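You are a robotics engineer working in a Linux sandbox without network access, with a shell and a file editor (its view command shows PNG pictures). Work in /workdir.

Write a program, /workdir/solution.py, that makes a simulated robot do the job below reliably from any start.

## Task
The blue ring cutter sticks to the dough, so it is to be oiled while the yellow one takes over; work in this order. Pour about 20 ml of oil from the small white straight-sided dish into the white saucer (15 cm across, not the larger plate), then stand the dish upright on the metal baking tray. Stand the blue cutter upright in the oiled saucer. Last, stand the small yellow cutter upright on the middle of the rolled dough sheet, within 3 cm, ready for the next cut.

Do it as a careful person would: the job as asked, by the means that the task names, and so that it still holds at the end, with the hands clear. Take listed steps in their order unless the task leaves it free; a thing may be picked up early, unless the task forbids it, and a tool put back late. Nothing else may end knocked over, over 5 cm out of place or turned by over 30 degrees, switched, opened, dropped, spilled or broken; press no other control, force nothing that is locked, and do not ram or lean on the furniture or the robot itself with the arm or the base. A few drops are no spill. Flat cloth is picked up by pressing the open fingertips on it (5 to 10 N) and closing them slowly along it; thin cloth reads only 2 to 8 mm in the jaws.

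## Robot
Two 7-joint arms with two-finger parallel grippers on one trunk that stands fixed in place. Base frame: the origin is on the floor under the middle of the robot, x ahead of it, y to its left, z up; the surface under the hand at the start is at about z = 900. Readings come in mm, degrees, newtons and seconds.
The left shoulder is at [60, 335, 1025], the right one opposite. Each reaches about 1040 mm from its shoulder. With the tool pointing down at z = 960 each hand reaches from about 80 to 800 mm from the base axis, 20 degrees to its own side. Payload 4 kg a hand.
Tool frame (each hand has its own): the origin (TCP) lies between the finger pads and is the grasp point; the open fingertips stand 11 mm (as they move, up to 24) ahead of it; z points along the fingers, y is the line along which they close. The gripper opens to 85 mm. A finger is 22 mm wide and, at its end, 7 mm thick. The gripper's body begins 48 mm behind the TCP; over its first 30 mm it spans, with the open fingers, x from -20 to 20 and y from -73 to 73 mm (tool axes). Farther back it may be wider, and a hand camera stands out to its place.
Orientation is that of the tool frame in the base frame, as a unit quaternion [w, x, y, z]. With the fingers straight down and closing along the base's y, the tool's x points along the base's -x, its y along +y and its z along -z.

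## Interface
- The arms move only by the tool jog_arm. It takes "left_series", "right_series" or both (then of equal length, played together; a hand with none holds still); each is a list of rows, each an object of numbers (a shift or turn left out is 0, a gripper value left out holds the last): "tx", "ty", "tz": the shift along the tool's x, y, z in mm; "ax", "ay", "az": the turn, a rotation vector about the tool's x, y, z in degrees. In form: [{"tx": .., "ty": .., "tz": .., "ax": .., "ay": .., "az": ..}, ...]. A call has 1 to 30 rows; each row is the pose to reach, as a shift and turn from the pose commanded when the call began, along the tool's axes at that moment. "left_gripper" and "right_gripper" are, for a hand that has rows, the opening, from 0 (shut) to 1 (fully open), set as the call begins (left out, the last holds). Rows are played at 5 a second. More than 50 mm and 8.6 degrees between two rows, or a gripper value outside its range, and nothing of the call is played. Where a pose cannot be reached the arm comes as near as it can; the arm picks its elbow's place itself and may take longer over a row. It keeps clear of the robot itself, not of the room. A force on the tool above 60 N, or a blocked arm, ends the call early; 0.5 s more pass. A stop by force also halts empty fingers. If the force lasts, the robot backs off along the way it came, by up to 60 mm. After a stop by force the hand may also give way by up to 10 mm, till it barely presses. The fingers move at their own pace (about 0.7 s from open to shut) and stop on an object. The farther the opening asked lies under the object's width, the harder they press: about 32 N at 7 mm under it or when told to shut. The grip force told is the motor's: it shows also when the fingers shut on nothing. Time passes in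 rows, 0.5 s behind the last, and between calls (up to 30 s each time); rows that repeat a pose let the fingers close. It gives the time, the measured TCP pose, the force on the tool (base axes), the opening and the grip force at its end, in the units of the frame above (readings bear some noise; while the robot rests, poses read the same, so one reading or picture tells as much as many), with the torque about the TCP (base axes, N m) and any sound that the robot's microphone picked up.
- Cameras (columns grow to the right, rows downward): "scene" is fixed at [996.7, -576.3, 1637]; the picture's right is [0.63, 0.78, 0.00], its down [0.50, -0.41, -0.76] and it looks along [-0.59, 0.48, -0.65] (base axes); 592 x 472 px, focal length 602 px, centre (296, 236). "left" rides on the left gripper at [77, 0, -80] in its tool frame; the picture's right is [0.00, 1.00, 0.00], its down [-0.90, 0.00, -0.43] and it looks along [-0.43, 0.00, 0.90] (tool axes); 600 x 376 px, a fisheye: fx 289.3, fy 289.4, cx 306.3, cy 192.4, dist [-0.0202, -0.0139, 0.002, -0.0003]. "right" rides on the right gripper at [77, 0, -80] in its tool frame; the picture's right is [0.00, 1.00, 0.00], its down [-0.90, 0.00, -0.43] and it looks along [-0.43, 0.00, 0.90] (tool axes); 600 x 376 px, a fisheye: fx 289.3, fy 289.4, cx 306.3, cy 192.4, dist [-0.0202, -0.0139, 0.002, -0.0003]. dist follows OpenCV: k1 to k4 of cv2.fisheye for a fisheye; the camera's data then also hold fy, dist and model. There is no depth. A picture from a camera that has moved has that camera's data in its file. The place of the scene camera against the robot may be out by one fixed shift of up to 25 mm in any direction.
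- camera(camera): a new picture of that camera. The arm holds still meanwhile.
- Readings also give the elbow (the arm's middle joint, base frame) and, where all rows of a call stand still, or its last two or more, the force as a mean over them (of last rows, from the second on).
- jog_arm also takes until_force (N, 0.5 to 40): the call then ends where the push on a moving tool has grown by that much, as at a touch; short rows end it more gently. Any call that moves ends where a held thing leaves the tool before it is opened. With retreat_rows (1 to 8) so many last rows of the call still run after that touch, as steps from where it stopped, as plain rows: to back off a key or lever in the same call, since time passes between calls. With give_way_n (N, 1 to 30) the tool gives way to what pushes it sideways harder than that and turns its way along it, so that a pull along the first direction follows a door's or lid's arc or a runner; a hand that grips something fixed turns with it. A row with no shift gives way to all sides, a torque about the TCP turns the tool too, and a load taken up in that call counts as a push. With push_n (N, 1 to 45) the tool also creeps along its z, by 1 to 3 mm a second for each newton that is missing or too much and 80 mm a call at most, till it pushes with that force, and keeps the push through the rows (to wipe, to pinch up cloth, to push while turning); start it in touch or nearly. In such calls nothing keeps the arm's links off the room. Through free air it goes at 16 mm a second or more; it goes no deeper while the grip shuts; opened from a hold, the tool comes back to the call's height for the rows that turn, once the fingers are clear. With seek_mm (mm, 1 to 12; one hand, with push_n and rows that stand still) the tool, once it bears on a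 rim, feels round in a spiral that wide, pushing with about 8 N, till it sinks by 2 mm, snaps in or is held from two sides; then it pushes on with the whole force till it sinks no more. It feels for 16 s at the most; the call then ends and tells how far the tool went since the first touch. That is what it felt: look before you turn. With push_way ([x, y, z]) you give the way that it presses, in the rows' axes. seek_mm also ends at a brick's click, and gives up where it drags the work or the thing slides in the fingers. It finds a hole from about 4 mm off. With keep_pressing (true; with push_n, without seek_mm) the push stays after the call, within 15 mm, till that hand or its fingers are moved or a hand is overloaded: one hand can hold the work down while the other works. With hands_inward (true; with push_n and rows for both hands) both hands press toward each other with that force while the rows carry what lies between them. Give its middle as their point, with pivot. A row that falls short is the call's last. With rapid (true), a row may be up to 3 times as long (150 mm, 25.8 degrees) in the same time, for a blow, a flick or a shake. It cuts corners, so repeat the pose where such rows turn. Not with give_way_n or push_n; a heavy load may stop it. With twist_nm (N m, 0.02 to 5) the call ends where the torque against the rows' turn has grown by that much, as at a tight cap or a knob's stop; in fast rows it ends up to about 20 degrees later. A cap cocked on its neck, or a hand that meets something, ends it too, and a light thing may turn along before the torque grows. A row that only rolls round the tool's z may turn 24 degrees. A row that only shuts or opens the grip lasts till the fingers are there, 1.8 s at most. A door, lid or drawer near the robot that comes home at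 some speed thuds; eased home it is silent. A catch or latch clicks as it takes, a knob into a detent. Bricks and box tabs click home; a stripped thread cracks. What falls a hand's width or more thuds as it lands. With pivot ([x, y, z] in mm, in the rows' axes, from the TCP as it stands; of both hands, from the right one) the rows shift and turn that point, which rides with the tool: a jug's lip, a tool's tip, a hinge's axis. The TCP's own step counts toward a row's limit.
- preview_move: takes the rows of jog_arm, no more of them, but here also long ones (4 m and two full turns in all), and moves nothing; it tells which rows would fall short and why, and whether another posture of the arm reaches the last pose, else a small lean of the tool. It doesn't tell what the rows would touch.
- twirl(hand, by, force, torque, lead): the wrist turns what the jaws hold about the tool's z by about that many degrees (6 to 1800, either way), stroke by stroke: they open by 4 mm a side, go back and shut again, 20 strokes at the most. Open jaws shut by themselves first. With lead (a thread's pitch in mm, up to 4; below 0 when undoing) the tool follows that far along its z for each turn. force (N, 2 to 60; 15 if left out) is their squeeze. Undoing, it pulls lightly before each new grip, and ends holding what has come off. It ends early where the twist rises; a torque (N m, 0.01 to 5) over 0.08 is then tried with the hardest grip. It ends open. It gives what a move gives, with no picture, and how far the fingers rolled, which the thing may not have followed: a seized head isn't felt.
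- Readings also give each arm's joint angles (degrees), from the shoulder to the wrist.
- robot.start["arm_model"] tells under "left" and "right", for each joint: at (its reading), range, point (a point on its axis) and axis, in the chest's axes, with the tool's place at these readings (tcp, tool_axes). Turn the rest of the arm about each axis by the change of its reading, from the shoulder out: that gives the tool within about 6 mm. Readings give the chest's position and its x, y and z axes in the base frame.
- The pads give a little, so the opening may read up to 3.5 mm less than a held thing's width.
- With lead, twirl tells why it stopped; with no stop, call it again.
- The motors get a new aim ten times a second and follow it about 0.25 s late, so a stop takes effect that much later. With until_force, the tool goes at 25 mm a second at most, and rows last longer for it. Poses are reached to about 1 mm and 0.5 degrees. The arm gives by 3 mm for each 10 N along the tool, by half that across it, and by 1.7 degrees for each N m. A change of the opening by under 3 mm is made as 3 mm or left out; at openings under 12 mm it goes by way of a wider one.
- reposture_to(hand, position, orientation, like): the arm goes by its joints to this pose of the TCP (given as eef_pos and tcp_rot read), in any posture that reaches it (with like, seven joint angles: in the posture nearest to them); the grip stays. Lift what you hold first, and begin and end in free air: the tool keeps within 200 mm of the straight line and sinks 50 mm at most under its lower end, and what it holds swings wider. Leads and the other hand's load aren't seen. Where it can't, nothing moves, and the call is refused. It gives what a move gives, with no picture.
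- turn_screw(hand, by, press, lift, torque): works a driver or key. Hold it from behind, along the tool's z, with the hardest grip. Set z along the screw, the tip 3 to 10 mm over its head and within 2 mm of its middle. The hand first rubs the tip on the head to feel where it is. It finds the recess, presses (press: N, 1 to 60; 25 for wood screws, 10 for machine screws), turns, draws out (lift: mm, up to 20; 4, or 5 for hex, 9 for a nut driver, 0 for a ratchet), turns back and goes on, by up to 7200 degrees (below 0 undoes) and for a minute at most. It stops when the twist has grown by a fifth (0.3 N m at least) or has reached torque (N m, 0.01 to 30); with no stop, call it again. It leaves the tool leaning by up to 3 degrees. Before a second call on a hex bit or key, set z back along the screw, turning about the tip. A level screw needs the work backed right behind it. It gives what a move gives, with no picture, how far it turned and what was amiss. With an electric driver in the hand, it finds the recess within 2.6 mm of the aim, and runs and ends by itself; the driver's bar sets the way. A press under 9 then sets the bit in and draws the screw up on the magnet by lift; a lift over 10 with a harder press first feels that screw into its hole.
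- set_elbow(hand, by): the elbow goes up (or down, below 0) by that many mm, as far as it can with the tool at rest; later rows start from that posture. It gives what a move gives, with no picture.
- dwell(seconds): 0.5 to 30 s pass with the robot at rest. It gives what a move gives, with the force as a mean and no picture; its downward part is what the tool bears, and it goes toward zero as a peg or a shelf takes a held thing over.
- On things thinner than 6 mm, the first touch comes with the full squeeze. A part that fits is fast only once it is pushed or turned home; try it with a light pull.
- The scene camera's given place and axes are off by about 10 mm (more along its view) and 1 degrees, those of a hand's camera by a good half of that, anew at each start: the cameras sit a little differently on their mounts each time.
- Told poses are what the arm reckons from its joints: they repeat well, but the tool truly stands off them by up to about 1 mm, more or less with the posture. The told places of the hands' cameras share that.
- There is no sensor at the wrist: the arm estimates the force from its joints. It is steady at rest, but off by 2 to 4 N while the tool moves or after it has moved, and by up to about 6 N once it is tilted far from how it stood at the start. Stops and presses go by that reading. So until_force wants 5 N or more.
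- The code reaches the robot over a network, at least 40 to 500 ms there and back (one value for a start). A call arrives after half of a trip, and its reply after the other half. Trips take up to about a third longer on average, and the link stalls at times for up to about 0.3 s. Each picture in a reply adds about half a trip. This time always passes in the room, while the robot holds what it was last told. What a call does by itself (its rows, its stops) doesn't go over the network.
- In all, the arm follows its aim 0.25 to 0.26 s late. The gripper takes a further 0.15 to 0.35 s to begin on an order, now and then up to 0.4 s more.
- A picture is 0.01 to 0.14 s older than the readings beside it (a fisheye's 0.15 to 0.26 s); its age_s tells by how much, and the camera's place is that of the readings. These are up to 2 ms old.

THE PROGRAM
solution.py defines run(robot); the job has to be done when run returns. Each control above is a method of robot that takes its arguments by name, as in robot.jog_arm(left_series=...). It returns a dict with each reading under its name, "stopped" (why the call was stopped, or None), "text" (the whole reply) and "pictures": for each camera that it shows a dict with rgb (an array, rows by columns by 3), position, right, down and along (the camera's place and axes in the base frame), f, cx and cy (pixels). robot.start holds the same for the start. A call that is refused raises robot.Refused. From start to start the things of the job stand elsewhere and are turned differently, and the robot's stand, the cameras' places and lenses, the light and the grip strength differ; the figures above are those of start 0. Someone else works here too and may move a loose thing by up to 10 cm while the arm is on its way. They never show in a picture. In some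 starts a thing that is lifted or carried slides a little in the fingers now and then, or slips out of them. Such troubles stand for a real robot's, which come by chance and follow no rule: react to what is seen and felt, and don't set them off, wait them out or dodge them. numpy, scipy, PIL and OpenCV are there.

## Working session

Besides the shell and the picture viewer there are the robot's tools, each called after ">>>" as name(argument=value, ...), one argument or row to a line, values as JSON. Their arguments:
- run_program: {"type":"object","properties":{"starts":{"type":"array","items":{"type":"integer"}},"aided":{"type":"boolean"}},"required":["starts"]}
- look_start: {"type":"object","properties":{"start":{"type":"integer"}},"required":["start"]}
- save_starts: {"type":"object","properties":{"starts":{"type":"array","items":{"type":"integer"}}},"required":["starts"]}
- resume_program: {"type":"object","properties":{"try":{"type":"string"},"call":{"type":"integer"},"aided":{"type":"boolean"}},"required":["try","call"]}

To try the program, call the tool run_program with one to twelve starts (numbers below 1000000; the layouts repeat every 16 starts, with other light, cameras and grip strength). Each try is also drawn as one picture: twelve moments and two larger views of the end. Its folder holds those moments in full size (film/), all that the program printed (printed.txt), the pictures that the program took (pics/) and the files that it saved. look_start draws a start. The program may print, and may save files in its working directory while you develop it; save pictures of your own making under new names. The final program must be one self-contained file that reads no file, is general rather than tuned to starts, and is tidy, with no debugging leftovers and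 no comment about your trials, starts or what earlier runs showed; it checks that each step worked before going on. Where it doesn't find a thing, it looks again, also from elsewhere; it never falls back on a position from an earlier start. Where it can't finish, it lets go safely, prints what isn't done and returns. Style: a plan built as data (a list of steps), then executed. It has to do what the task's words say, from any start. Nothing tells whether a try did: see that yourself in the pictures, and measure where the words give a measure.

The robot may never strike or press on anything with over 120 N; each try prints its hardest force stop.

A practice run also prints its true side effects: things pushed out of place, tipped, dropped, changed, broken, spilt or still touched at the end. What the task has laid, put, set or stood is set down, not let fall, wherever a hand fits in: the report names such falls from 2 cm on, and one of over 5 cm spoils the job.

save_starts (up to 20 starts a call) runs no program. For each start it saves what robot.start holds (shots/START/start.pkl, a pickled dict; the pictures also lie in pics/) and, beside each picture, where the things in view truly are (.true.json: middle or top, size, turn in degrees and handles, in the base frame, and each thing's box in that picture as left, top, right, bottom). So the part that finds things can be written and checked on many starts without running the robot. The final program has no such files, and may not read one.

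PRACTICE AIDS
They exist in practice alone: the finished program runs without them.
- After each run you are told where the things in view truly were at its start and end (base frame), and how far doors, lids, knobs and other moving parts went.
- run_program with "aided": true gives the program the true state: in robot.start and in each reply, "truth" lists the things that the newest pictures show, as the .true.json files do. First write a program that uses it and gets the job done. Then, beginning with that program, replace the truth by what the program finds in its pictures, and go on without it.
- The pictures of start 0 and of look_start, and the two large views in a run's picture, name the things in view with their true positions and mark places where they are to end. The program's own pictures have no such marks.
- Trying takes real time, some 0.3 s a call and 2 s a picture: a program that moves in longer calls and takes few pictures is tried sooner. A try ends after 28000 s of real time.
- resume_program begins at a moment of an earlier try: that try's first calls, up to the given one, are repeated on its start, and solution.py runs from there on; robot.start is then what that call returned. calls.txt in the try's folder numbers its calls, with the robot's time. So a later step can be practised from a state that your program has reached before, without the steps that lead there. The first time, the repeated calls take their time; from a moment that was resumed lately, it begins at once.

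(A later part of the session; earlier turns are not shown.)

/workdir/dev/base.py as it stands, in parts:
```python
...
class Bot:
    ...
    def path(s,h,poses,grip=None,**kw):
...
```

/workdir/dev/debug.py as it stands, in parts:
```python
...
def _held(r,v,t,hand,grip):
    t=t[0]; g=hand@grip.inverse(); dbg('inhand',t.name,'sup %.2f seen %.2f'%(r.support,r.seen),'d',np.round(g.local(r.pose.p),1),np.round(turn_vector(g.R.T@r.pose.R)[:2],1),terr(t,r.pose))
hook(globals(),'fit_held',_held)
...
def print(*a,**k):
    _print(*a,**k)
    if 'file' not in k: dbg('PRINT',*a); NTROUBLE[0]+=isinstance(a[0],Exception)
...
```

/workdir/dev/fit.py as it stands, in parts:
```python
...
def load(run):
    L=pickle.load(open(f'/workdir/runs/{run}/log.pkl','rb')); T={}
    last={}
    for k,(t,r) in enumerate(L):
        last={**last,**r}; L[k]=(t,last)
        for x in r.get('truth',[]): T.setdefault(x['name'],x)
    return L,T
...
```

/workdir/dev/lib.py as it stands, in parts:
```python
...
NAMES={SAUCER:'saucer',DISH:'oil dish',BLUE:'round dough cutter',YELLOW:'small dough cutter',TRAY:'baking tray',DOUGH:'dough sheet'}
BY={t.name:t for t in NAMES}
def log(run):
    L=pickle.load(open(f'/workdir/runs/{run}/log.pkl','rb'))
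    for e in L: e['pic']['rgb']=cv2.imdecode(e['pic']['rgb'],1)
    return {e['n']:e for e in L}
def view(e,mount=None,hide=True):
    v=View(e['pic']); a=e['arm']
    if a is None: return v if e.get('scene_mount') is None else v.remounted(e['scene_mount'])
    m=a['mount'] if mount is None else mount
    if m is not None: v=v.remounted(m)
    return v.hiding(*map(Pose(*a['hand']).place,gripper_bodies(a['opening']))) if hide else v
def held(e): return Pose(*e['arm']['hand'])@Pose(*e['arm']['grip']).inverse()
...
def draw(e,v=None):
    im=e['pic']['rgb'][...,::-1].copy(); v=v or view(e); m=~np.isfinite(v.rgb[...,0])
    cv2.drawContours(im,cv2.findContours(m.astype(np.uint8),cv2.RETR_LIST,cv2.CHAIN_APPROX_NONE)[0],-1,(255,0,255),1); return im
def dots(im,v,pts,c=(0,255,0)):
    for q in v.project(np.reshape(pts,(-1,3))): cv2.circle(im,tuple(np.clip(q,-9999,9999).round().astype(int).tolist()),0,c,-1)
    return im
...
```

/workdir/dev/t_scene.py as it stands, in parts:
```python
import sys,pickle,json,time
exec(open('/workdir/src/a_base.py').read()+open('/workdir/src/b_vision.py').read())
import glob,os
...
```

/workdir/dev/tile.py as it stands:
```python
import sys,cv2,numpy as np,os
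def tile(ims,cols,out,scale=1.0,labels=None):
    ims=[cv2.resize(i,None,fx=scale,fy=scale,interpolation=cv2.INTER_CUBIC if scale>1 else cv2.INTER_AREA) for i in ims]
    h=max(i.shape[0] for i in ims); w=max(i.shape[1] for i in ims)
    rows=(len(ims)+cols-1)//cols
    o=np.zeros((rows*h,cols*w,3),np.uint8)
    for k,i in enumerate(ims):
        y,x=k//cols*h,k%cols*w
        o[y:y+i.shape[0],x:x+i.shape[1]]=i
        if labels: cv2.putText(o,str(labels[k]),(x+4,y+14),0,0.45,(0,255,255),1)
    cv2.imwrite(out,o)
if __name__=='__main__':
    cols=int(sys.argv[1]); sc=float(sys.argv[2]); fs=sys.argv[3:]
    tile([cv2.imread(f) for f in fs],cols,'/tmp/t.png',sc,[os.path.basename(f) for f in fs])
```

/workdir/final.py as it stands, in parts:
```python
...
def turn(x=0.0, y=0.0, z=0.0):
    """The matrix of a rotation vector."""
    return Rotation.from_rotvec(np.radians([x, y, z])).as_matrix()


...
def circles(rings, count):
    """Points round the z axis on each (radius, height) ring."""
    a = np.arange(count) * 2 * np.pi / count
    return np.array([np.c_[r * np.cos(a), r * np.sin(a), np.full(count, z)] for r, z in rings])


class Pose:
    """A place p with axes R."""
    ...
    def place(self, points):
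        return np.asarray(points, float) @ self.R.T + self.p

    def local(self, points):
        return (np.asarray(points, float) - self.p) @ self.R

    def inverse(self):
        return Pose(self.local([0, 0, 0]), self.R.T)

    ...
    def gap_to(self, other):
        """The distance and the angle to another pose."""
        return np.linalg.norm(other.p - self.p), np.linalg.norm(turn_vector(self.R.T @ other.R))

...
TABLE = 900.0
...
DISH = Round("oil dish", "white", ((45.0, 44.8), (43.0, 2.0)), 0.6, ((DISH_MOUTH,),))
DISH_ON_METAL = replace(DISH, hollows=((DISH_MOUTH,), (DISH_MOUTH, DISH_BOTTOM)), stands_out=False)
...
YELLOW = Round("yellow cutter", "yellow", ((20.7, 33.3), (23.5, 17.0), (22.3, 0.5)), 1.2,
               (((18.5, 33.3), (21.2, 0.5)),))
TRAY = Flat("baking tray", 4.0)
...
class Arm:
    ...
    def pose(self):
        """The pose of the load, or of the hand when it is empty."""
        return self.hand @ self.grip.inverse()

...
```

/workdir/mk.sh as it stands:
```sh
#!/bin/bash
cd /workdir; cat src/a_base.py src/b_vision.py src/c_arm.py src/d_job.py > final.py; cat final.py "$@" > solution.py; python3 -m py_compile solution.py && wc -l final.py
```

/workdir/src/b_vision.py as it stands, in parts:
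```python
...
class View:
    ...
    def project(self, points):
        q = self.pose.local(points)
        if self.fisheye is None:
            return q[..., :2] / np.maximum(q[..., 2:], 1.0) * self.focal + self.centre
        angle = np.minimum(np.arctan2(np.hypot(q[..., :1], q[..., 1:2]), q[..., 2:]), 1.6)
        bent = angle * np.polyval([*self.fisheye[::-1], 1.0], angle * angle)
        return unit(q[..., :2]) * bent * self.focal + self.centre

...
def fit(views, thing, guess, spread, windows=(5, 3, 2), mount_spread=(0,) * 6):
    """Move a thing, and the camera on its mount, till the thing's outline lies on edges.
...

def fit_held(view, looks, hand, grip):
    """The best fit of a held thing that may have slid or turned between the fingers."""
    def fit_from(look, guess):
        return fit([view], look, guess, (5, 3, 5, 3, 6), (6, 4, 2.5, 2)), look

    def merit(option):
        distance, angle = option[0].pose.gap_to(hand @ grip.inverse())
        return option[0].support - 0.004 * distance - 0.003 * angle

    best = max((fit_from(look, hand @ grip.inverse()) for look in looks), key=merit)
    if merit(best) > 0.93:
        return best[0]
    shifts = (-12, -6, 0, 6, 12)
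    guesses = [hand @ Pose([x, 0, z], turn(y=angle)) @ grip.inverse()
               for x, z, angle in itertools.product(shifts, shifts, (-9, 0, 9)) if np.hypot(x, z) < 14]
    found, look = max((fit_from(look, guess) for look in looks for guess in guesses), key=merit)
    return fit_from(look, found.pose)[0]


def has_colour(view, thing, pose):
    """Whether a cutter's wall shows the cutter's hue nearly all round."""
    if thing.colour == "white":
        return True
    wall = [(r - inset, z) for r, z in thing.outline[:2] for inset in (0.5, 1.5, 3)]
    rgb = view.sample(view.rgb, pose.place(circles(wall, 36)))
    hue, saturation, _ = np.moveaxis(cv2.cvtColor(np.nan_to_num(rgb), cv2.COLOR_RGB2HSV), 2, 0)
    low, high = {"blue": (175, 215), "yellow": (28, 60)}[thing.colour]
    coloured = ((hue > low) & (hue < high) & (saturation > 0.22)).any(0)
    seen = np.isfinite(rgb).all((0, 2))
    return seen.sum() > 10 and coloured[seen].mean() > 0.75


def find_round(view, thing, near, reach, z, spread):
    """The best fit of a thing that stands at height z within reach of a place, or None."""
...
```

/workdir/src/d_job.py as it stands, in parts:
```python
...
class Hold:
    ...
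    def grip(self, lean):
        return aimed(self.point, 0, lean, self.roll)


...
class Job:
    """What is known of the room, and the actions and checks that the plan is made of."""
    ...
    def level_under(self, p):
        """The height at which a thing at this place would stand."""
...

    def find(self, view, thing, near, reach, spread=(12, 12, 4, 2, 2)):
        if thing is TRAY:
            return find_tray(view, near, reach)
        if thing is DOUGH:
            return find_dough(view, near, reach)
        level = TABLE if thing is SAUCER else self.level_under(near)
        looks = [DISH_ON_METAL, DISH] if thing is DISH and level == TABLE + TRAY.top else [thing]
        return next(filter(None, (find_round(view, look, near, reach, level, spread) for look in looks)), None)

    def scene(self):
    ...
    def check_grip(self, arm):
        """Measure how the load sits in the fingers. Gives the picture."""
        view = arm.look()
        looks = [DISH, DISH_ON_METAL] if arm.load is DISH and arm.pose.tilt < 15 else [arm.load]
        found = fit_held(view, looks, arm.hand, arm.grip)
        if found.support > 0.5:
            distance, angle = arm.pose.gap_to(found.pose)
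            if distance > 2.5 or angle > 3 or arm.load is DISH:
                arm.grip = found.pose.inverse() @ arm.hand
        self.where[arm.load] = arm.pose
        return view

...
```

```bash
cd /workdir; sed -n '1,/PRINT row/p' runs/016_start12/debug.txt | cut -c1-160 | tail -22; echo; grep -B4 -A8 "PRINT row" runs/016_start26/debug.txt | cut -c1-160; echo; sed -n '/choose yellow/,$p' runs/016_start21/debug.txt | cut -c1-220 | head -22; echo;  sed -n '/choose yellow/,$p' runs/016_start15/debug.txt | cut -c1-220 | head -32
```

```text
  11.0 p1 choose oil dish right lean -0 yaw-b 10
  20.4 p2 find saucer hand [ 431. -107.  906.] sup 1.00 seen 1.00 err [-2.5 -6.8  6.3] tilt 0.0/0
  40.5 p6 calib sup 0.99 [ 3.34 -7.38  5.64 -0.17  0.16 -0.13] err [ 1.  -0.8 -0. ] tilt 0.0/0
  47.1 p8 choose oil dish left lean -0 yaw-b 0
  59.2 p9 find saucer hand [ 436. -100.  892.] sup 1.00 seen 1.00 err [ 2.5  0.5 -8.1] tilt 0.0/0
  79.8 p13 calib sup 0.98 [-2.6   2.01 -8.49 -0.24  1.02 -0.28] err [-0.6  1.1 -0. ] tilt 0.0/0
  85.3 p14 find oil dish hand [540.  57. 901.] sup 0.98 seen 0.84 err [-0.   1.4  0.3] tilt 0.4/0
  92.5 p15 find oil dish hand [540.  58. 901.] sup 0.94 seen 0.70 err [0.2 1.5 0.3] tilt 0.3/0
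  96.1 p15 fingers 0 -> 6.8 z 943.9 q [ 14.  39. -18.  71.   8.  72.  -0.]
  96.1 p16 inhand oil dish sup 1.00 seen 0.55 d [-1.3  2.   0.4] [0.1 0.2] err [-0.   1.7  0.1] tilt 0.2/0
 100.1 p17 inhand oil dish sup 1.00 seen 0.55 d [0.1 0.2 0.2] [-0.  -0.1] err [0.3 1.8 0.3] tilt 0.2/0
 105.6 p17 carried to [478. -96. 940.] yaw-b -40 ease 25 q [ 33.  52. -28.  40.  19.  93.  35.]
 105.6 p18 inhand oil dish sup 0.85 seen 0.51 d [-3.1 -8.6 -6.7] [-3.7  0.3] err [-6.4  3.1 -6.8] tilt 3.7/0
 105.6 p18 find saucer hand [434. -99. 901.] sup 1.00 seen 0.52 err [-0.1  0.9  0.9] tilt 0.8/0
 105.6 p18 PRINT row 1 steps farther than a row can; nothing moved

  75.9 p12 inhand oil dish sup 1.00 seen 0.58 d [ 0.5 -0.5 -0.5] [0. 0.] err [0.6 0.5 0.1] tilt 0.1/1
  80.7 p12 carried to [ 312. -231.  940.] yaw-b -1 ease 16 q [ 29.   0.  -6. 119.   4.  61. -16.]
  80.7 p13 inhand oil dish sup 0.86 seen 0.58 d [-7.  -9.3 -7.8] [-4.3  3. ] err [-1.3 -9.1 -7.5] tilt 5.5/0
  80.7 p13 find saucer hand [ 329. -273.  900.] sup 0.98 seen 0.53 err [-0.4 -0.5  0. ] tilt 0.5/0
  80.7 p13 PRINT row 1 steps farther than a row can; nothing moved
  91.8 p13 carried to [337.  33. 940.] yaw-b -0 ease 41 q [ 46.  22. -17.  90.   7.  65. -12.]
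  94.4 p14 inhand oil dish sup 1.00 seen 0.57 d [5.5 9.  8.5] [ 4.1 -2. ] err [ 0.6 -0.3 -0.6] tilt 4.7/5
  97.9 p15 inhand oil dish sup 1.00 seen 0.58 d [-0.1 -0.2 -0.1] [0.2 0. ] err [ 0.3  0.6 -0.5] tilt 0.1/1
 100.8 p15    stop: stopped in row 11 (right hand): the force on the tool changed by as much as was asked; the commanded pose now  [[-2.2, 1.6, -1.8]]
 100.8 p16 inhand oil dish sup 1.00 seen 0.57 d [0.2 0.  0.7] [-0.1 -0. ] err [0.3 0.4 0.5] tilt 0.3/0
 103.5 p16 fingers 27 -> 26.9 z 944.2 q [ 50.  26. -15.  94.  12.  61. -17.]
 105.9 p17 choose oil dish right lean -0 yaw-b 0
 109.5 p18 find oil dish hand [336.  33. 900.] sup 1.00 seen 0.84 err [-0.2  0.2 -0.1] tilt 0.5/0

 250.1 p40 choose yellow cutter right lean 20 yaw-b -60
 255.8 p41 find yellow cutter hand [ 458. -396.  900.] sup 1.00 seen 0.95 err [ 0.6 -2.7 -0.3] tilt 0.7/0
 263.4 p42 find yellow cutter hand [ 458. -396.  900.] sup 1.00 seen 0.89 err [ 0.5 -2.5 -0.4] tilt 0.3/0
 266.9 p42 fingers 0 -> 46.4 z 930.2 q [ 24.  18.  24. 115.  17.  44. -81.]
 266.9 p43 inhand yellow cutter sup 1.00 seen 0.67 d [-0.3 -0.4 -0.3] [-0.  -0.3] err [ 0.2 -2.7 -0.4] tilt 0.3/0
 270.8 p44 inhand yellow cutter sup 1.00 seen 0.67 d [-0.6 -0.2 -0. ] [-0.   0.5] err [ 0.7 -2.1  0.2] tilt 0.5/0
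 274.0 p44    stop: stopped in row 8 (right hand): the held thing left the tool; the commanded pose is now the measured one [[0.9, 0.7, -1.3]]
 274.0 p44 PRINT the yellow cutter slipped in the fingers
 278.4 p44 fingers 70 -> 70.0 z 971.0 q [ 21.  20.  15. 101.  13.  47. -55.]
 283.9 p45 find dough sheet hand [ 739. -170.  900.] sup 0.91 seen 1.00 err [ 0.3 -4.4]
 283.9 p46 choose yellow cutter right lean 20 yaw-b -30
 289.1 p47 find yellow cutter hand NONE
 299.3 p49 find yellow cutter hand NONE
 302.3 p50 find yellow cutter hand [ 517. -275.  901.] sup 0.61 seen 0.97 err [ 1.2 -0.8 -5.2] tilt 0.7/98
 302.3 p50 SEARCHED yellow cutter
 302.3 p50 choose yellow cutter right lean 20 yaw-b 30
 305.8 p51 find yellow cutter hand NONE
 315.5 p53 find yellow cutter hand [ 518. -275.  900.] sup 0.61 seen 0.98 err [ 1.4 -0.8 -6.2] tilt 1.2/98
 315.5 p53 SEARCHED yellow cutter
 315.5 p53 choose yellow cutter right lean 20 yaw-b 30
 318.9 p54 find yellow cutter hand NONE
 328.8 p56 find yellow cutter hand [ 517. -275.  902.] sup 0.60 seen 0.98 err [ 1.3 -1.  -4.5] tilt 0.6/98

 260.9 p40 choose yellow cutter right lean 20 yaw-b 100
 267.9 p41 find yellow cutter hand [ 380. -461.  901.] sup 1.00 seen 0.95 err [2.2 1.1 1. ] tilt 0.3/0
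 275.6 p42 find yellow cutter hand [ 380. -461.  900.] sup 1.00 seen 0.92 err [2.5 1.5 0.3] tilt 0.5/0
 279.4 p42 fingers 0 -> 45.9 z 930.0 q [-53.  20. -18. 110. -14.  59. 121.]
 279.4 p43 inhand yellow cutter sup 1.00 seen 0.67 d [ 0.4 -2.   0.5] [0.6 0.5] err [2.3 1.2 0.4] tilt 0.8/0
 283.4 p44 inhand yellow cutter sup 1.00 seen 0.67 d [ 0.6 -2.1  0.4] [0.7 0.9] err [3.1 1.6 0.4] tilt 1.1/0
 286.1 p44    stop: stopped in row 6 (right hand): the held thing left the tool; the commanded pose is now the measured one [[-0.7, 1.6, 1.6]]
 286.1 p44 PRINT the yellow cutter slipped in the fingers
 290.8 p44 fingers 70 -> 70.3 z 970.5 q [-43.  20. -20. 102. -15.  62. 103.]
 297.1 p45 find dough sheet hand [ 795. -211.  900.] sup 0.88 seen 1.00 err [6.4 5.1]
 297.1 p46 choose yellow cutter right lean 20 yaw-b 70
 303.3 p47 find yellow cutter hand [ 419. -431.  900.] sup 1.00 seen 0.91 err [2.1 0.4 0.4] tilt 0.3/0
 303.3 p47 choose yellow cutter right lean 20 yaw-b 80
 306.5 p48 find yellow cutter hand [ 419. -430.  901.] sup 1.00 seen 0.96 err [2.2 0.7 0.9] tilt 0.4/0
 314.2 p49 find yellow cutter hand [ 419. -430.  900.] sup 1.00 seen 0.91 err [2.5 1.2 0.3] tilt 0.6/0
 317.9 p49 fingers 0 -> 45.9 z 930.2 q [-44.  19. -16. 112. -19.  53. 106.]
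 317.9 p50 inhand yellow cutter sup 1.00 seen 0.68 d [ 0.7 -1.7  0.4] [0.2 0.8] err [3.1 1.7 0.4] tilt 0.8/0
 322.0 p51 inhand yellow cutter sup 1.00 seen 0.67 d [ 0.4 -1.7 -0.1] [0.7 1. ] err [ 3.2  1.3 -0.2] tilt 1.1/0
 329.6 p51 carried to [ 795. -211.  940.] yaw-b 0 ease 29 q [11. 51.  6. 44. -6. 65.  3.]
 329.6 p52 inhand yellow cutter sup 0.97 seen 0.68 d [ 0.3 -0.3 -1.3] [0.3 2.5] err [ 3.2 -0.3 -1.6] tilt 2.7/0
 333.0 p53 inhand yellow cutter sup 0.98 seen 0.67 d [ 0.8 -0.5 -0.5] [0.3 2. ] err [ 3.6 -1.1 -0.8] tilt 2.2/0
 336.4 p54 inhand yellow cutter sup 0.97 seen 0.67 d [ 0.8 -0.4 -0.5] [0.2 1.8] err [ 3.7 -0.4 -0.8] tilt 1.7/0
 339.7 p55 inhand yellow cutter sup 0.98 seen 0.66 d [ 0.9 -0.6 -0.5] [0.2 2. ] err [ 3.2 -1.1 -0.4] tilt 2.2/0
 343.3 p55 fingers 70 -> 69.9 z 940.4 q [11. 52.  6. 48. -6. 61.  3.]
 348.9 p56 find dough sheet hand [ 795. -211.  900.] sup 0.88 seen 1.00 err [6.3 5. ]
 348.9 p56 find yellow cutter hand [ 795. -210.  908.] sup 1.00 seen 1.01 err [ 1.1  0.1 -0.4] tilt 0.5/0
 348.9 p56 PRINT the yellow cutter stands 1 mm from the dough sheet's middle, tilted by 1 degrees
 354.3 p57 real 1047 s
```

```bash
cd /workdir; python3 - <<'E'
import sys; sys.path.insert(0,'/workdir/dev')
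from lib import *
L=log('016_start21'); ims=[]
for n in (45,47,49,50,51,53):
    e=L[n]; v=view(e); im=draw(e); t=e['truth'][NAMES[YELLOW]]; c=v.project(np.array(t['centre'])).astype(int); c=np.clip(c,60,[540,316])
    ims.append(im[c[1]-60:c[1]+60,c[0]-60:c[0]+60]); print(n,e['clock'],t,np.round(e['arm']['hand'][0]))
tile(ims,3,'/tmp/t.png',4)
print(L[44]['truth'][NAMES[YELLOW]])
E
grep -n "27[0-9]\.[0-9] s\|28[0-9]\.[0-9] s" runs/016_start21/calls.txt
```

```text
45 283.9 {'name': 'small dough cutter', 'centre': [516.0, -274.0, 923.0], 'size': [47.0, 47.0, 34.0], 'yaw': 112.0, 'tilt': 98, 'foot_top_z': [889.0, 958.0]} [ 687. -158. 1113.]
47 289.1 {'name': 'small dough cutter', 'centre': [516.0, -274.0, 923.0], 'size': [47.0, 47.0, 34.0], 'yaw': 112.0, 'tilt': 98, 'foot_top_z': [889.0, 958.0]} [ 515. -298. 1005.]
49 299.3 {'name': 'small dough cutter', 'centre': [516.0, -274.0, 923.0], 'size': [47.0, 47.0, 34.0], 'yaw': 112.0, 'tilt': 98, 'foot_top_z': [889.0, 958.0]} [ 471. -336. 1093.]
50 302.3 {'name': 'small dough cutter', 'centre': [516.0, -274.0, 923.0], 'size': [47.0, 47.0, 34.0], 'yaw': 112.0, 'tilt': 98, 'foot_top_z': [889.0, 958.0]} [ 472. -337. 1093.]
51 305.8 {'name': 'small dough cutter', 'centre': [516.0, -274.0, 923.0], 'size': [47.0, 47.0, 34.0], 'yaw': 112.0, 'tilt': 98, 'foot_top_z': [889.0, 958.0]} [ 518. -275. 1005.]
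53 315.5 {'name': 'small dough cutter', 'centre': [516.0, -274.0, 923.0], 'size': [47.0, 47.0, 34.0], 'yaw': 112.0, 'tilt': 98, 'foot_top_z': [889.0, 958.0]} [ 474. -338. 1092.]
{'name': 'small dough cutter', 'centre': [456.0, -394.0, 956.0], 'size': [47.0, 47.0, 34.0], 'yaw': -97.0, 'tilt': 0, 'foot_top_z': [939.0, 973.0]}
107:107 270.8 s jog_arm
108:108 271.2 s camera
109:109 274.0 s jog_arm
110:110 275.3 s dwell
111:111 278.4 s jog_arm
112:112 280.6 s jog_arm
113:113 283.9 s jog_arm
114:114 284.2 s camera
115:115 284.7 s camera
116:116 289.1 s jog_arm
117:117 289.4 s camera
```

View /tmp/t.png

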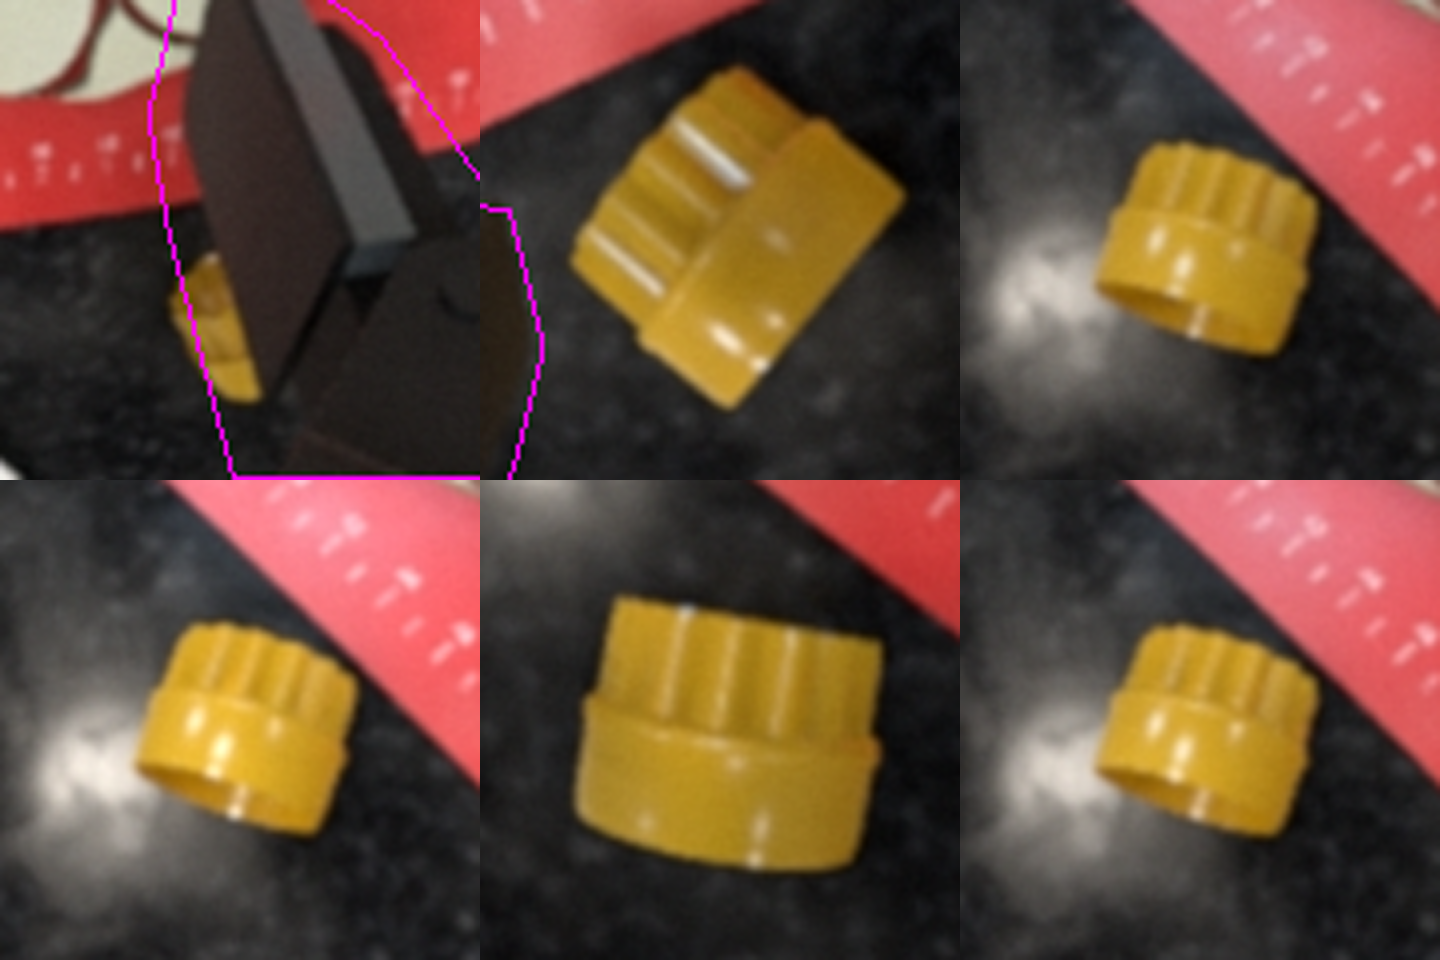

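```bash
cd /workdir; python3 - <<'E'
import sys,pickle; sys.path.insert(0,'/workdir/dev')
from lib import *
ims=[]
for run,n in (('016_start12',18),('016_start26',13),('015_start5',14),('015_start5',31)):
    e=log(run)[n]; t=BY[e['arm']['load']]; v=view(e); im=draw(e); looks=[DISH,DISH_ON_METAL] if t is DISH else [t]
    for look in looks:
        f=fit([v],look,held(e),(5,3,5,3,6),(6,4,2.5,2)); print(run,n,round(f.support,2),np.round(f.pose.place([0,0,t.height/2])-e['truth'][NAMES[t]]['centre'],1))
    f=fit_held(v,looks,Pose(*e['arm']['hand']),Pose(*e['arm']['grip']))
    dots(im,v,held(e).place(circles(t.outline+t.hollows[0],60))); dots(im,v,f.pose.place(circles(t.outline+t.hollows[0],60)),(0,0,255)); ims.append(im[80:376,180:540])
tile(ims,2,'/tmp/t.png',2)
st=pickle.load(open('shots/0/start.pkl','rb')); print([ (j['at'],j['range']) for j in (st['arm_model']['right']['joints'] if isinstance(st['arm_model']['right'],dict) and 'joints' in st['arm_model']['right'] else [])]); print(str(st['arm_model']['right'])[:900])
E
```

```text
016_start12 18 0.87 [-0.4  0.4 -0.6]
016_start12 18 0.75 [-2.8  0.9 -3.4]
016_start26 13 0.86 [ 0.7 -0.7 -0.2]
016_start26 13 0.77 [ 0.4 -4.8 -4.3]
015_start5 14 0.68 [-0.   1.5 -1.3]
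015_start5 14 0.66 [ 0.6  2.  -1.1]
015_start5 31 1.0 [ 1.   1.7 -0.7]
[]
{'at': [31.43, 2.28, 1.06, 74.28, -0.07, 103.38, 149.55], 'range': [[-175.0, 175.0], [-126.0, 126.0], [-175.0, 175.0], [2.0, 145.0], [-175.0, 175.0], [-117.0, 117.0], [-175.0, 175.0]], 'point': [[60.0, -330.0, -128.4], [62.8, -334.6, 0.0], [73.3, -335.7, 210.2], [77.2, -325.8, 420.4], [248.8, -217.8, 468.9], [337.6, -165.5, 493.5], [337.6, -165.2, 326.1]], 'axis': [[0.0, 0.0, 1.0], [-0.5214, 0.8533, 0.0], [-0.0339, -0.0207, -0.9992], [-0.5056, 0.8628, -0.0007], [-0.839, -0.4919, -0.2325], [-0.5058, 0.8626, 0.0004], [-0.0008, -0.0009, 1.0]], 'slides': [False, False, False, False, False, False, False], 'tcp': [337.8, -165.1, 184.0], 'tool_axes': [[-1.0, 0.0012, -0.0008], [0.0012, 1.0, 0.0009], [0.0008, 0.0009, -1.0]]}
```

View /tmp/t.png

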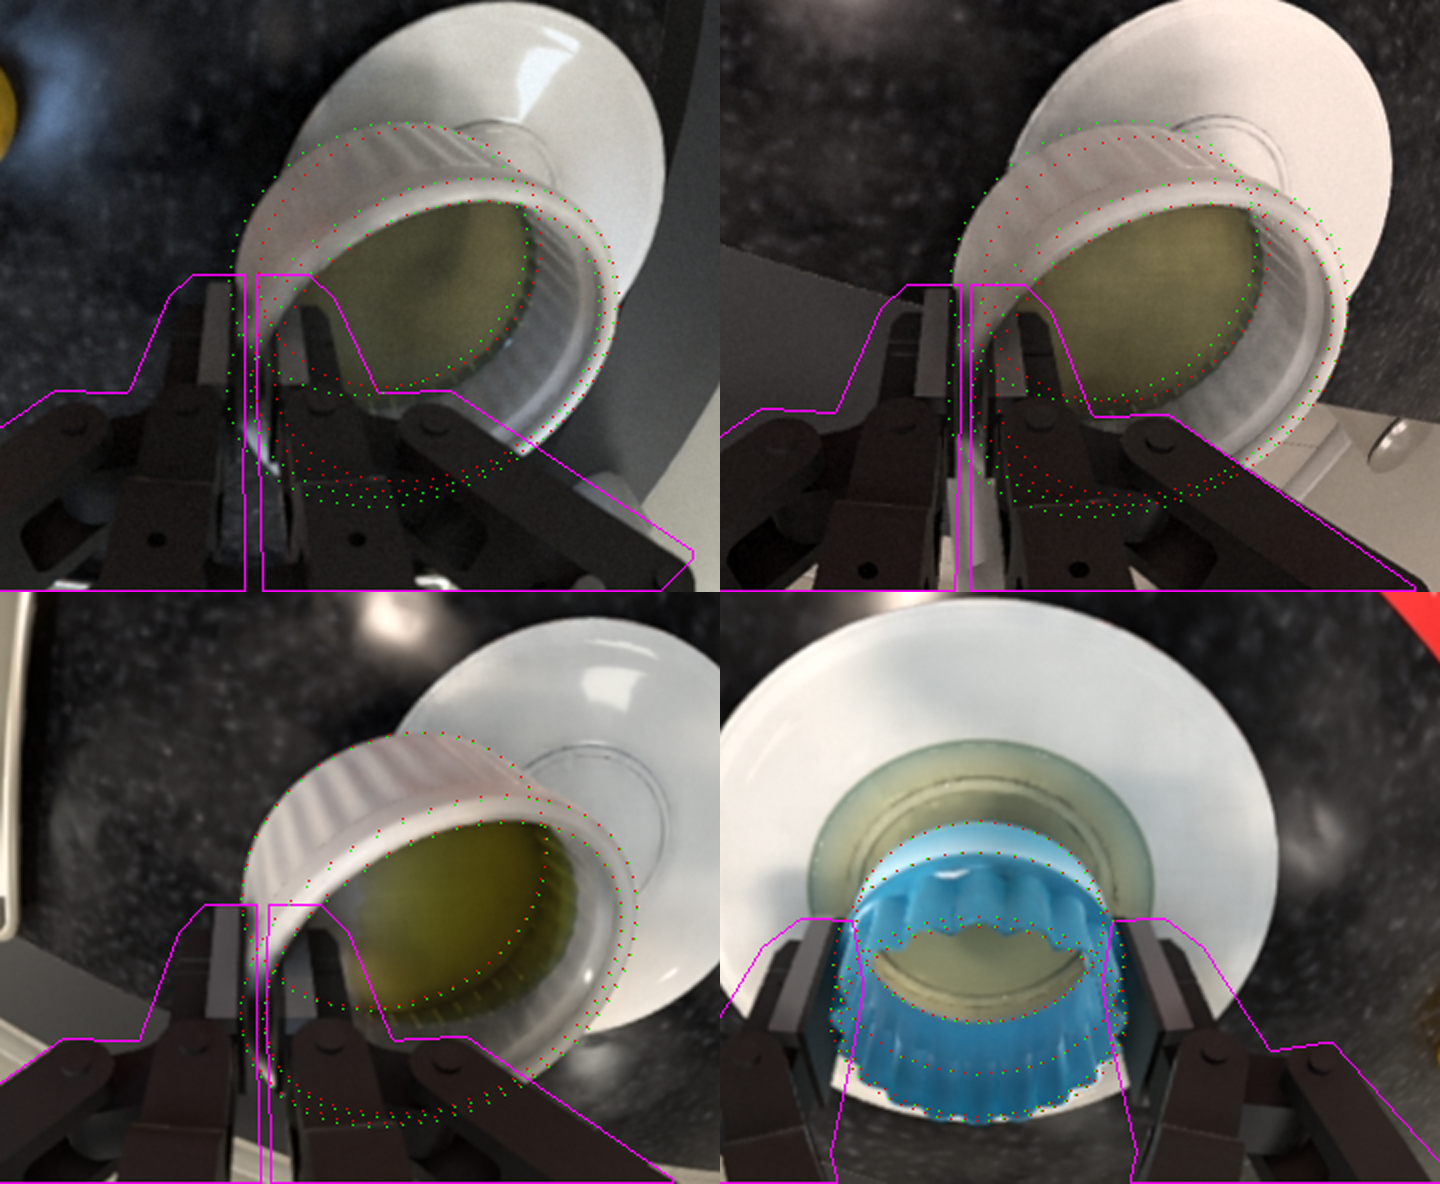

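```bash
cd /workdir; python3 - <<'E'
import sys; sys.path.insert(0,'dev'); from sub import sub
sub('src/b_vision.py',
(('def fit_held(','def has_colour('),'''def fit_held(view, looks, hand, grip):
    """The best fit of a held thing that may have slid or turned between the fingers."""
    held = hand @ grip.inverse()

    def fit_from(look, guess):
        return fit([view], look, guess, (5, 3, 5, 3, 6), (3.5, 2.5, 2, 2)), look

    def merit(option):
        found, _ = option
        distance, angle = found.pose.gap_to(held)
        sideways = abs(hand.local(found.pose.place(grip.p))[1])
        return found.support - 0.004 * distance - 0.003 * angle - 0.04 * max(0, sideways - 2.5)

    options = [fit_from(look, held) for look in looks]
    if max(map(merit, options)) < 0.93:
        shifts = (-12, -6, 0, 6, 12)
        for look, x, z, angle in itertools.product(looks, shifts, shifts, (-9, 0, 9)):
            if np.hypot(x, z) < 14:
                options.append(fit_from(look, hand @ Pose([x, 0, z], turn(y=angle)) @ grip.inverse()))
    found, look = max(options, key=merit)
    return fit_from(look, found.pose)[0]


'''))
sub('src/d_job.py',
('''        looks = [DISH, DISH_ON_METAL] if arm.load is DISH and arm.pose.tilt < 15 else [arm.load]
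        found = fit_held(view, looks, arm.hand, arm.grip)
''','''        found = fit_held(view, self.looks(arm.load, arm.pose.p), arm.hand, arm.grip)
'''),
('''        looks = [DISH_ON_METAL, DISH] if thing is DISH and level == TABLE + TRAY.top else [thing]
        return next(filter(None, (find_round(view, look, near, reach, level, spread) for look in looks)), None)
''','''        fits = (find_round(view, look, near, reach, level, spread) for look in self.looks(thing, near))
        return next(filter(None, fits), None)
'''),
('''    def find(self, view''','''    def looks(self, thing, p):
        """The ways in which a thing may show at a place."""
        on_tray = self.level_under(p) == TABLE + TRAY.top
        return [DISH_ON_METAL, DISH] if thing is DISH and on_tray else [thing]

    def find(self, view'''))
sub('dev/debug.py',("    t=t[0]; g=","    t=t[-1]; g="))
E
cat > dev/t_held.py <<'E'
import sys,time; sys.path.insert(0,'/workdir/dev')
from lib import *
rng=np.random.default_rng(0); res={}; job=Job.__new__(Job)
for run in sys.argv[1:]:
    for n,e in log(run).items():
        if 'check_grip' not in e['stack'] or not e['arm']['load']: continue
        t=BY[e['arm']['load']]; v=view(e); hand=Pose(*e['arm']['hand']); grip=Pose(*e['arm']['grip']); x=e['truth'][NAMES[t]]
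        job.where={BY[k]:Pose(*p) for k,p in e['where'].items() if k in BY}
        ref=None
        for k in range(2):
            a=rng.uniform(0,6.3); g=grip if k==0 else (hand.inverse()@ref).inverse()@Pose(rng.uniform(4,13 if t is not DISH else 8)*np.array([np.cos(a),0,np.sin(a)]),turn(y=rng.uniform(-12,12)))
            f=fit_held(v,job.looks(t,held(e).p),hand,g); ref=ref or f.pose
            err=np.linalg.norm(f.pose.place([0,0,t.height/2+.3])-x['centre']); te=abs(f.pose.tilt-x['tilt'])
            res.setdefault((t.name,k),[]).append((err,te,f.pose.gap_to(ref)[1]))
            if err>5 or te>4 or f.pose.gap_to(ref)[1]>4: print(run,n,t.name,k,'err %.1f tilt %.1f/%d sup %.2f gap %s'%(err,f.pose.tilt,x['tilt'],f.support,np.round(f.pose.gap_to(ref),1)),flush=True)
for k,a in sorted(res.items()): print(k,len(a),'median',np.round(np.median(a,0),1),'p95',np.round(np.percentile(a,95,axis=0),1))
E
(python3 dev/t_held.py 015_start{0,2,4,5,11} 016_start{13,14} > /tmp/h1.txt &); time python3 dev/t_held.py 016_start{15,17,22,23,24,26,34}; sleep 20; cat /tmp/h1.txt
```

```text
016_start15 26 oil dish 1 err 5.2 tilt 0.6/2 sup 1.00 gap [0.2 0.1]
016_start17 16 oil dish 0 err 12.4 tilt 36.7/34 sup 0.75 gap [0. 0.]
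016_start17 16 oil dish 1 err 12.4 tilt 36.7/34 sup 0.75 gap [0.  0.2]
016_start17 17 oil dish 0 err 11.7 tilt 41.8/39 sup 0.69 gap [0. 0.]
016_start17 17 oil dish 1 err 9.9 tilt 41.3/39 sup 0.70 gap [1.8 0.7]
016_start17 23 oil dish 0 err 5.6 tilt 0.5/3 sup 0.97 gap [0. 0.]
016_start17 23 oil dish 1 err 5.5 tilt 0.5/3 sup 0.99 gap [0.2 0.3]
016_start17 24 oil dish 0 err 6.1 tilt 0.5/3 sup 0.97 gap [0. 0.]
016_start17 24 oil dish 1 err 6.0 tilt 0.4/3 sup 0.97 gap [0.1 0.1]
016_start22 26 oil dish 0 err 6.1 tilt 0.4/3 sup 0.92 gap [0. 0.]
016_start22 26 oil dish 1 err 6.0 tilt 0.5/3 sup 0.91 gap [0.1 0.4]
016_start22 27 oil dish 0 err 5.8 tilt 0.6/3 sup 0.94 gap [0. 0.]
016_start23 14 oil dish 1 err 12.4 tilt 28.9/26 sup 0.81 gap [11.9  3.2]
016_start23 15 oil dish 0 err 12.1 tilt 29.2/26 sup 0.70 gap [0. 0.]
016_start23 24 oil dish 1 err 5.1 tilt 1.3/0 sup 0.99 gap [0.2 0.1]
016_start23 25 oil dish 0 err 6.6 tilt 1.2/2 sup 0.99 gap [0. 0.]
016_start23 25 oil dish 1 err 6.8 tilt 1.2/2 sup 0.99 gap [0.2 0.3]
016_start23 26 oil dish 0 err 6.9 tilt 0.8/2 sup 0.97 gap [0. 0.]
016_start23 26 oil dish 1 err 6.8 tilt 0.7/2 sup 0.97 gap [0. 0.]
016_start23 27 oil dish 0 err 7.0 tilt 0.6/3 sup 0.97 gap [0. 0.]
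016_start23 27 oil dish 1 err 7.0 tilt 0.5/3 sup 0.97 gap [0.  0.1]
016_start24 22 oil dish 0 err 6.0 tilt 1.6/2 sup 0.98 gap [0. 0.]
016_start24 22 oil dish 1 err 6.2 tilt 1.6/2 sup 0.96 gap [0.2 0.3]
016_start34 26 oil dish 0 err 5.2 tilt 0.5/2 sup 0.99 gap [0. 0.]
016_start34 26 oil dish 1 err 5.3 tilt 0.5/2 sup 0.99 gap [0. 0.]
016_start34 52 yellow cutter 1 err 8.6 tilt 22.8/2 sup 1.00 gap [ 6.  22.5]
('blue cutter', 0) 42 median [2.5 0.6 0. ] p95 [3.8 1.4 0. ]
('blue cutter', 1) 42 median [2.6 0.5 0.4] p95 [3.8 1.1 1.2]
('oil dish', 0) 119 median [1.9 0.7 0. ] p95 [6.2 2.5 0. ]
('oil dish', 1) 119 median [2.  0.7 0.2] p95 [6.2 2.5 0.8]
('yellow cutter', 0) 44 median [2.7 1.4 0. ] p95 [4.1 2.6 0. ]
('yellow cutter', 1) 44 median [2.7 1.4 0.1] p95 [4.5 2.8 0.2]
015_start0 14 oil dish 1 err 11.8 tilt 25.2/22 sup 0.84 gap [11.7  3.6]
015_start0 23 oil dish 0 err 5.8 tilt 1.9/1 sup 0.96 gap [0. 0.]
015_start0 23 oil dish 1 err 5.6 tilt 2.0/1 sup 0.96 gap [0.2 0.6]
015_start5 12 oil dish 1 err 12.5 tilt 2.9/1 sup 0.84 gap [11.4  3.6]
015_start5 14 oil dish 0 err 13.2 tilt 24.8/22 sup 0.67 gap [0. 0.]
015_start5 14 oil dish 1 err 13.2 tilt 24.8/22 sup 0.68 gap [0.1 0. ]
016_start13 14 oil dish 1 err 11.6 tilt 23.9/22 sup 0.80 gap [11.3  3.7]
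016_start14 14 oil dish 1 err 11.9 tilt 24.6/21 sup 0.83 gap [11.5  3.5]
016_start14 25 oil dish 0 err 5.1 tilt 1.4/1 sup 0.98 gap [0. 0.]
016_start14 25 oil dish 1 err 5.1 tilt 1.5/1 sup 0.98 gap [0.  0.2]
016_start14 26 oil dish 1 err 5.6 tilt 0.6/3 sup 0.90 gap [2.1 0.9]
016_start14 27 oil dish 0 err 6.2 tilt 0.6/3 sup 0.94 gap [0. 0.]
016_start14 27 oil dish 1 err 6.3 tilt 0.6/3 sup 0.92 gap [0.1 0.4]
('blue cutter', 0) 32 median [2.6 0.3 0. ] p95 [3.8 1.3 0. ]
('blue cutter', 1) 32 median [2.6 0.4 0.4] p95 [3.8 1.2 1.3]
('oil dish', 0) 101 median [2.2 0.4 0. ] p95 [4.2 1.4 0. ]
('oil dish', 1) 101 median [2.3 0.4 0.2] p95 [6.3 1.9 1. ]
('yellow cutter', 0) 32 median [2.4 1.5 0. ] p95 [3.5 2.6 0. ]
('yellow cutter', 1) 32 median [2.5 1.5 0.1] p95 [3.5 2.6 1.2]
real	7m17.341s
user	6m49.328s
sys	0m0.789s
```

```bash
cd /workdir; cat > dev/t_slides.py <<'E'
import sys; sys.path.insert(0,'/workdir/dev')
from lib import *
for run in sys.argv[1:]:
    L=pickle.load(open(f'/workdir/runs/{run}/log.pkl','rb')); last=None
    for e in L:
        if 'check_grip' not in e['stack'] or not e['arm']['load']: continue
        t=BY[e['arm']['load']]; hand=Pose(*e['arm']['hand']); x=e['truth'][NAMES[t]]; c=hand.local(x['centre'])
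        if last and last[0] is t and e['stack'][-3:-1]!=['take','check_grip']:
            d=c-last[1]
            if np.hypot(d[0],d[2])>3.2 and abs(e['clock']-last[2])<25: print(run,e['n'],t.name,'slide',np.round(d,1),'%.1f'%np.linalg.norm(d),'tilt',x['tilt'],'vs',round(held(e).tilt),e['stack'][-3:-1])
        last=(t,c,e['clock'])
E
python3 dev/t_slides.py $(cd runs; ls -d 01[456]_*)
```

```text
014_start10 20 oil dish slide [  1.4   0.4 -11.1] 11.2 tilt 1 vs 0 ['stand', 'bring_over']
014_start10 28 blue cutter slide [-0.9 -0.   4.3] 4.4 tilt 3 vs 0 ['stand', 'bring_over']
015_start0 44 yellow cutter slide [-0.2  0.2 10.5] 10.5 tilt 10 vs 0 ['stand', 'bring_over']
015_start10 13 oil dish slide [ 1.  -0.6 -4.6] 4.7 tilt 1 vs 0 ['attempt', 'x_spill']
015_start2 18 oil dish slide [ 0.   0.5 -4.5] 4.5 tilt 47 vs 46 ['pour', 'oil_in_saucer']
015_start2 39 yellow cutter slide [-1.  -0.   7.4] 7.4 tilt 1 vs 0 ['stand', 'bring_over']
015_start4 20 oil dish slide [ 1.4  0.4 -4.9] 5.2 tilt 46 vs 46 ['pour', 'oil_in_saucer']
015_start4 39 yellow cutter slide [ 1.8 -0.2  5. ] 5.3 tilt 1 vs 0 ['stand', 'bring_over']
016_start15 24 oil dish slide [-0.3  0.6 -6.8] 6.8 tilt 1 vs 0 ['stand', 'bring_over']
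016_start17 21 oil dish slide [  0.    0.2 -20.3] 20.3 tilt 2 vs 0 ['stand', 'bring_over']
016_start17 31 blue cutter slide [ 3.4  0.1 11. ] 11.5 tilt 1 vs 0 ['stand', 'bring_over']
016_start17 48 yellow cutter slide [1.5 0.4 4.5] 4.7 tilt 4 vs 0 ['stand', 'bring_over']
016_start21 24 oil dish slide [  1.5  -0.4 -12.6] 12.7 tilt 2 vs 0 ['stand', 'bring_over']
016_start24 23 oil dish slide [-0.1  0.4 -5.2] 5.2 tilt 3 vs 0 ['stand', 'set_down']
```

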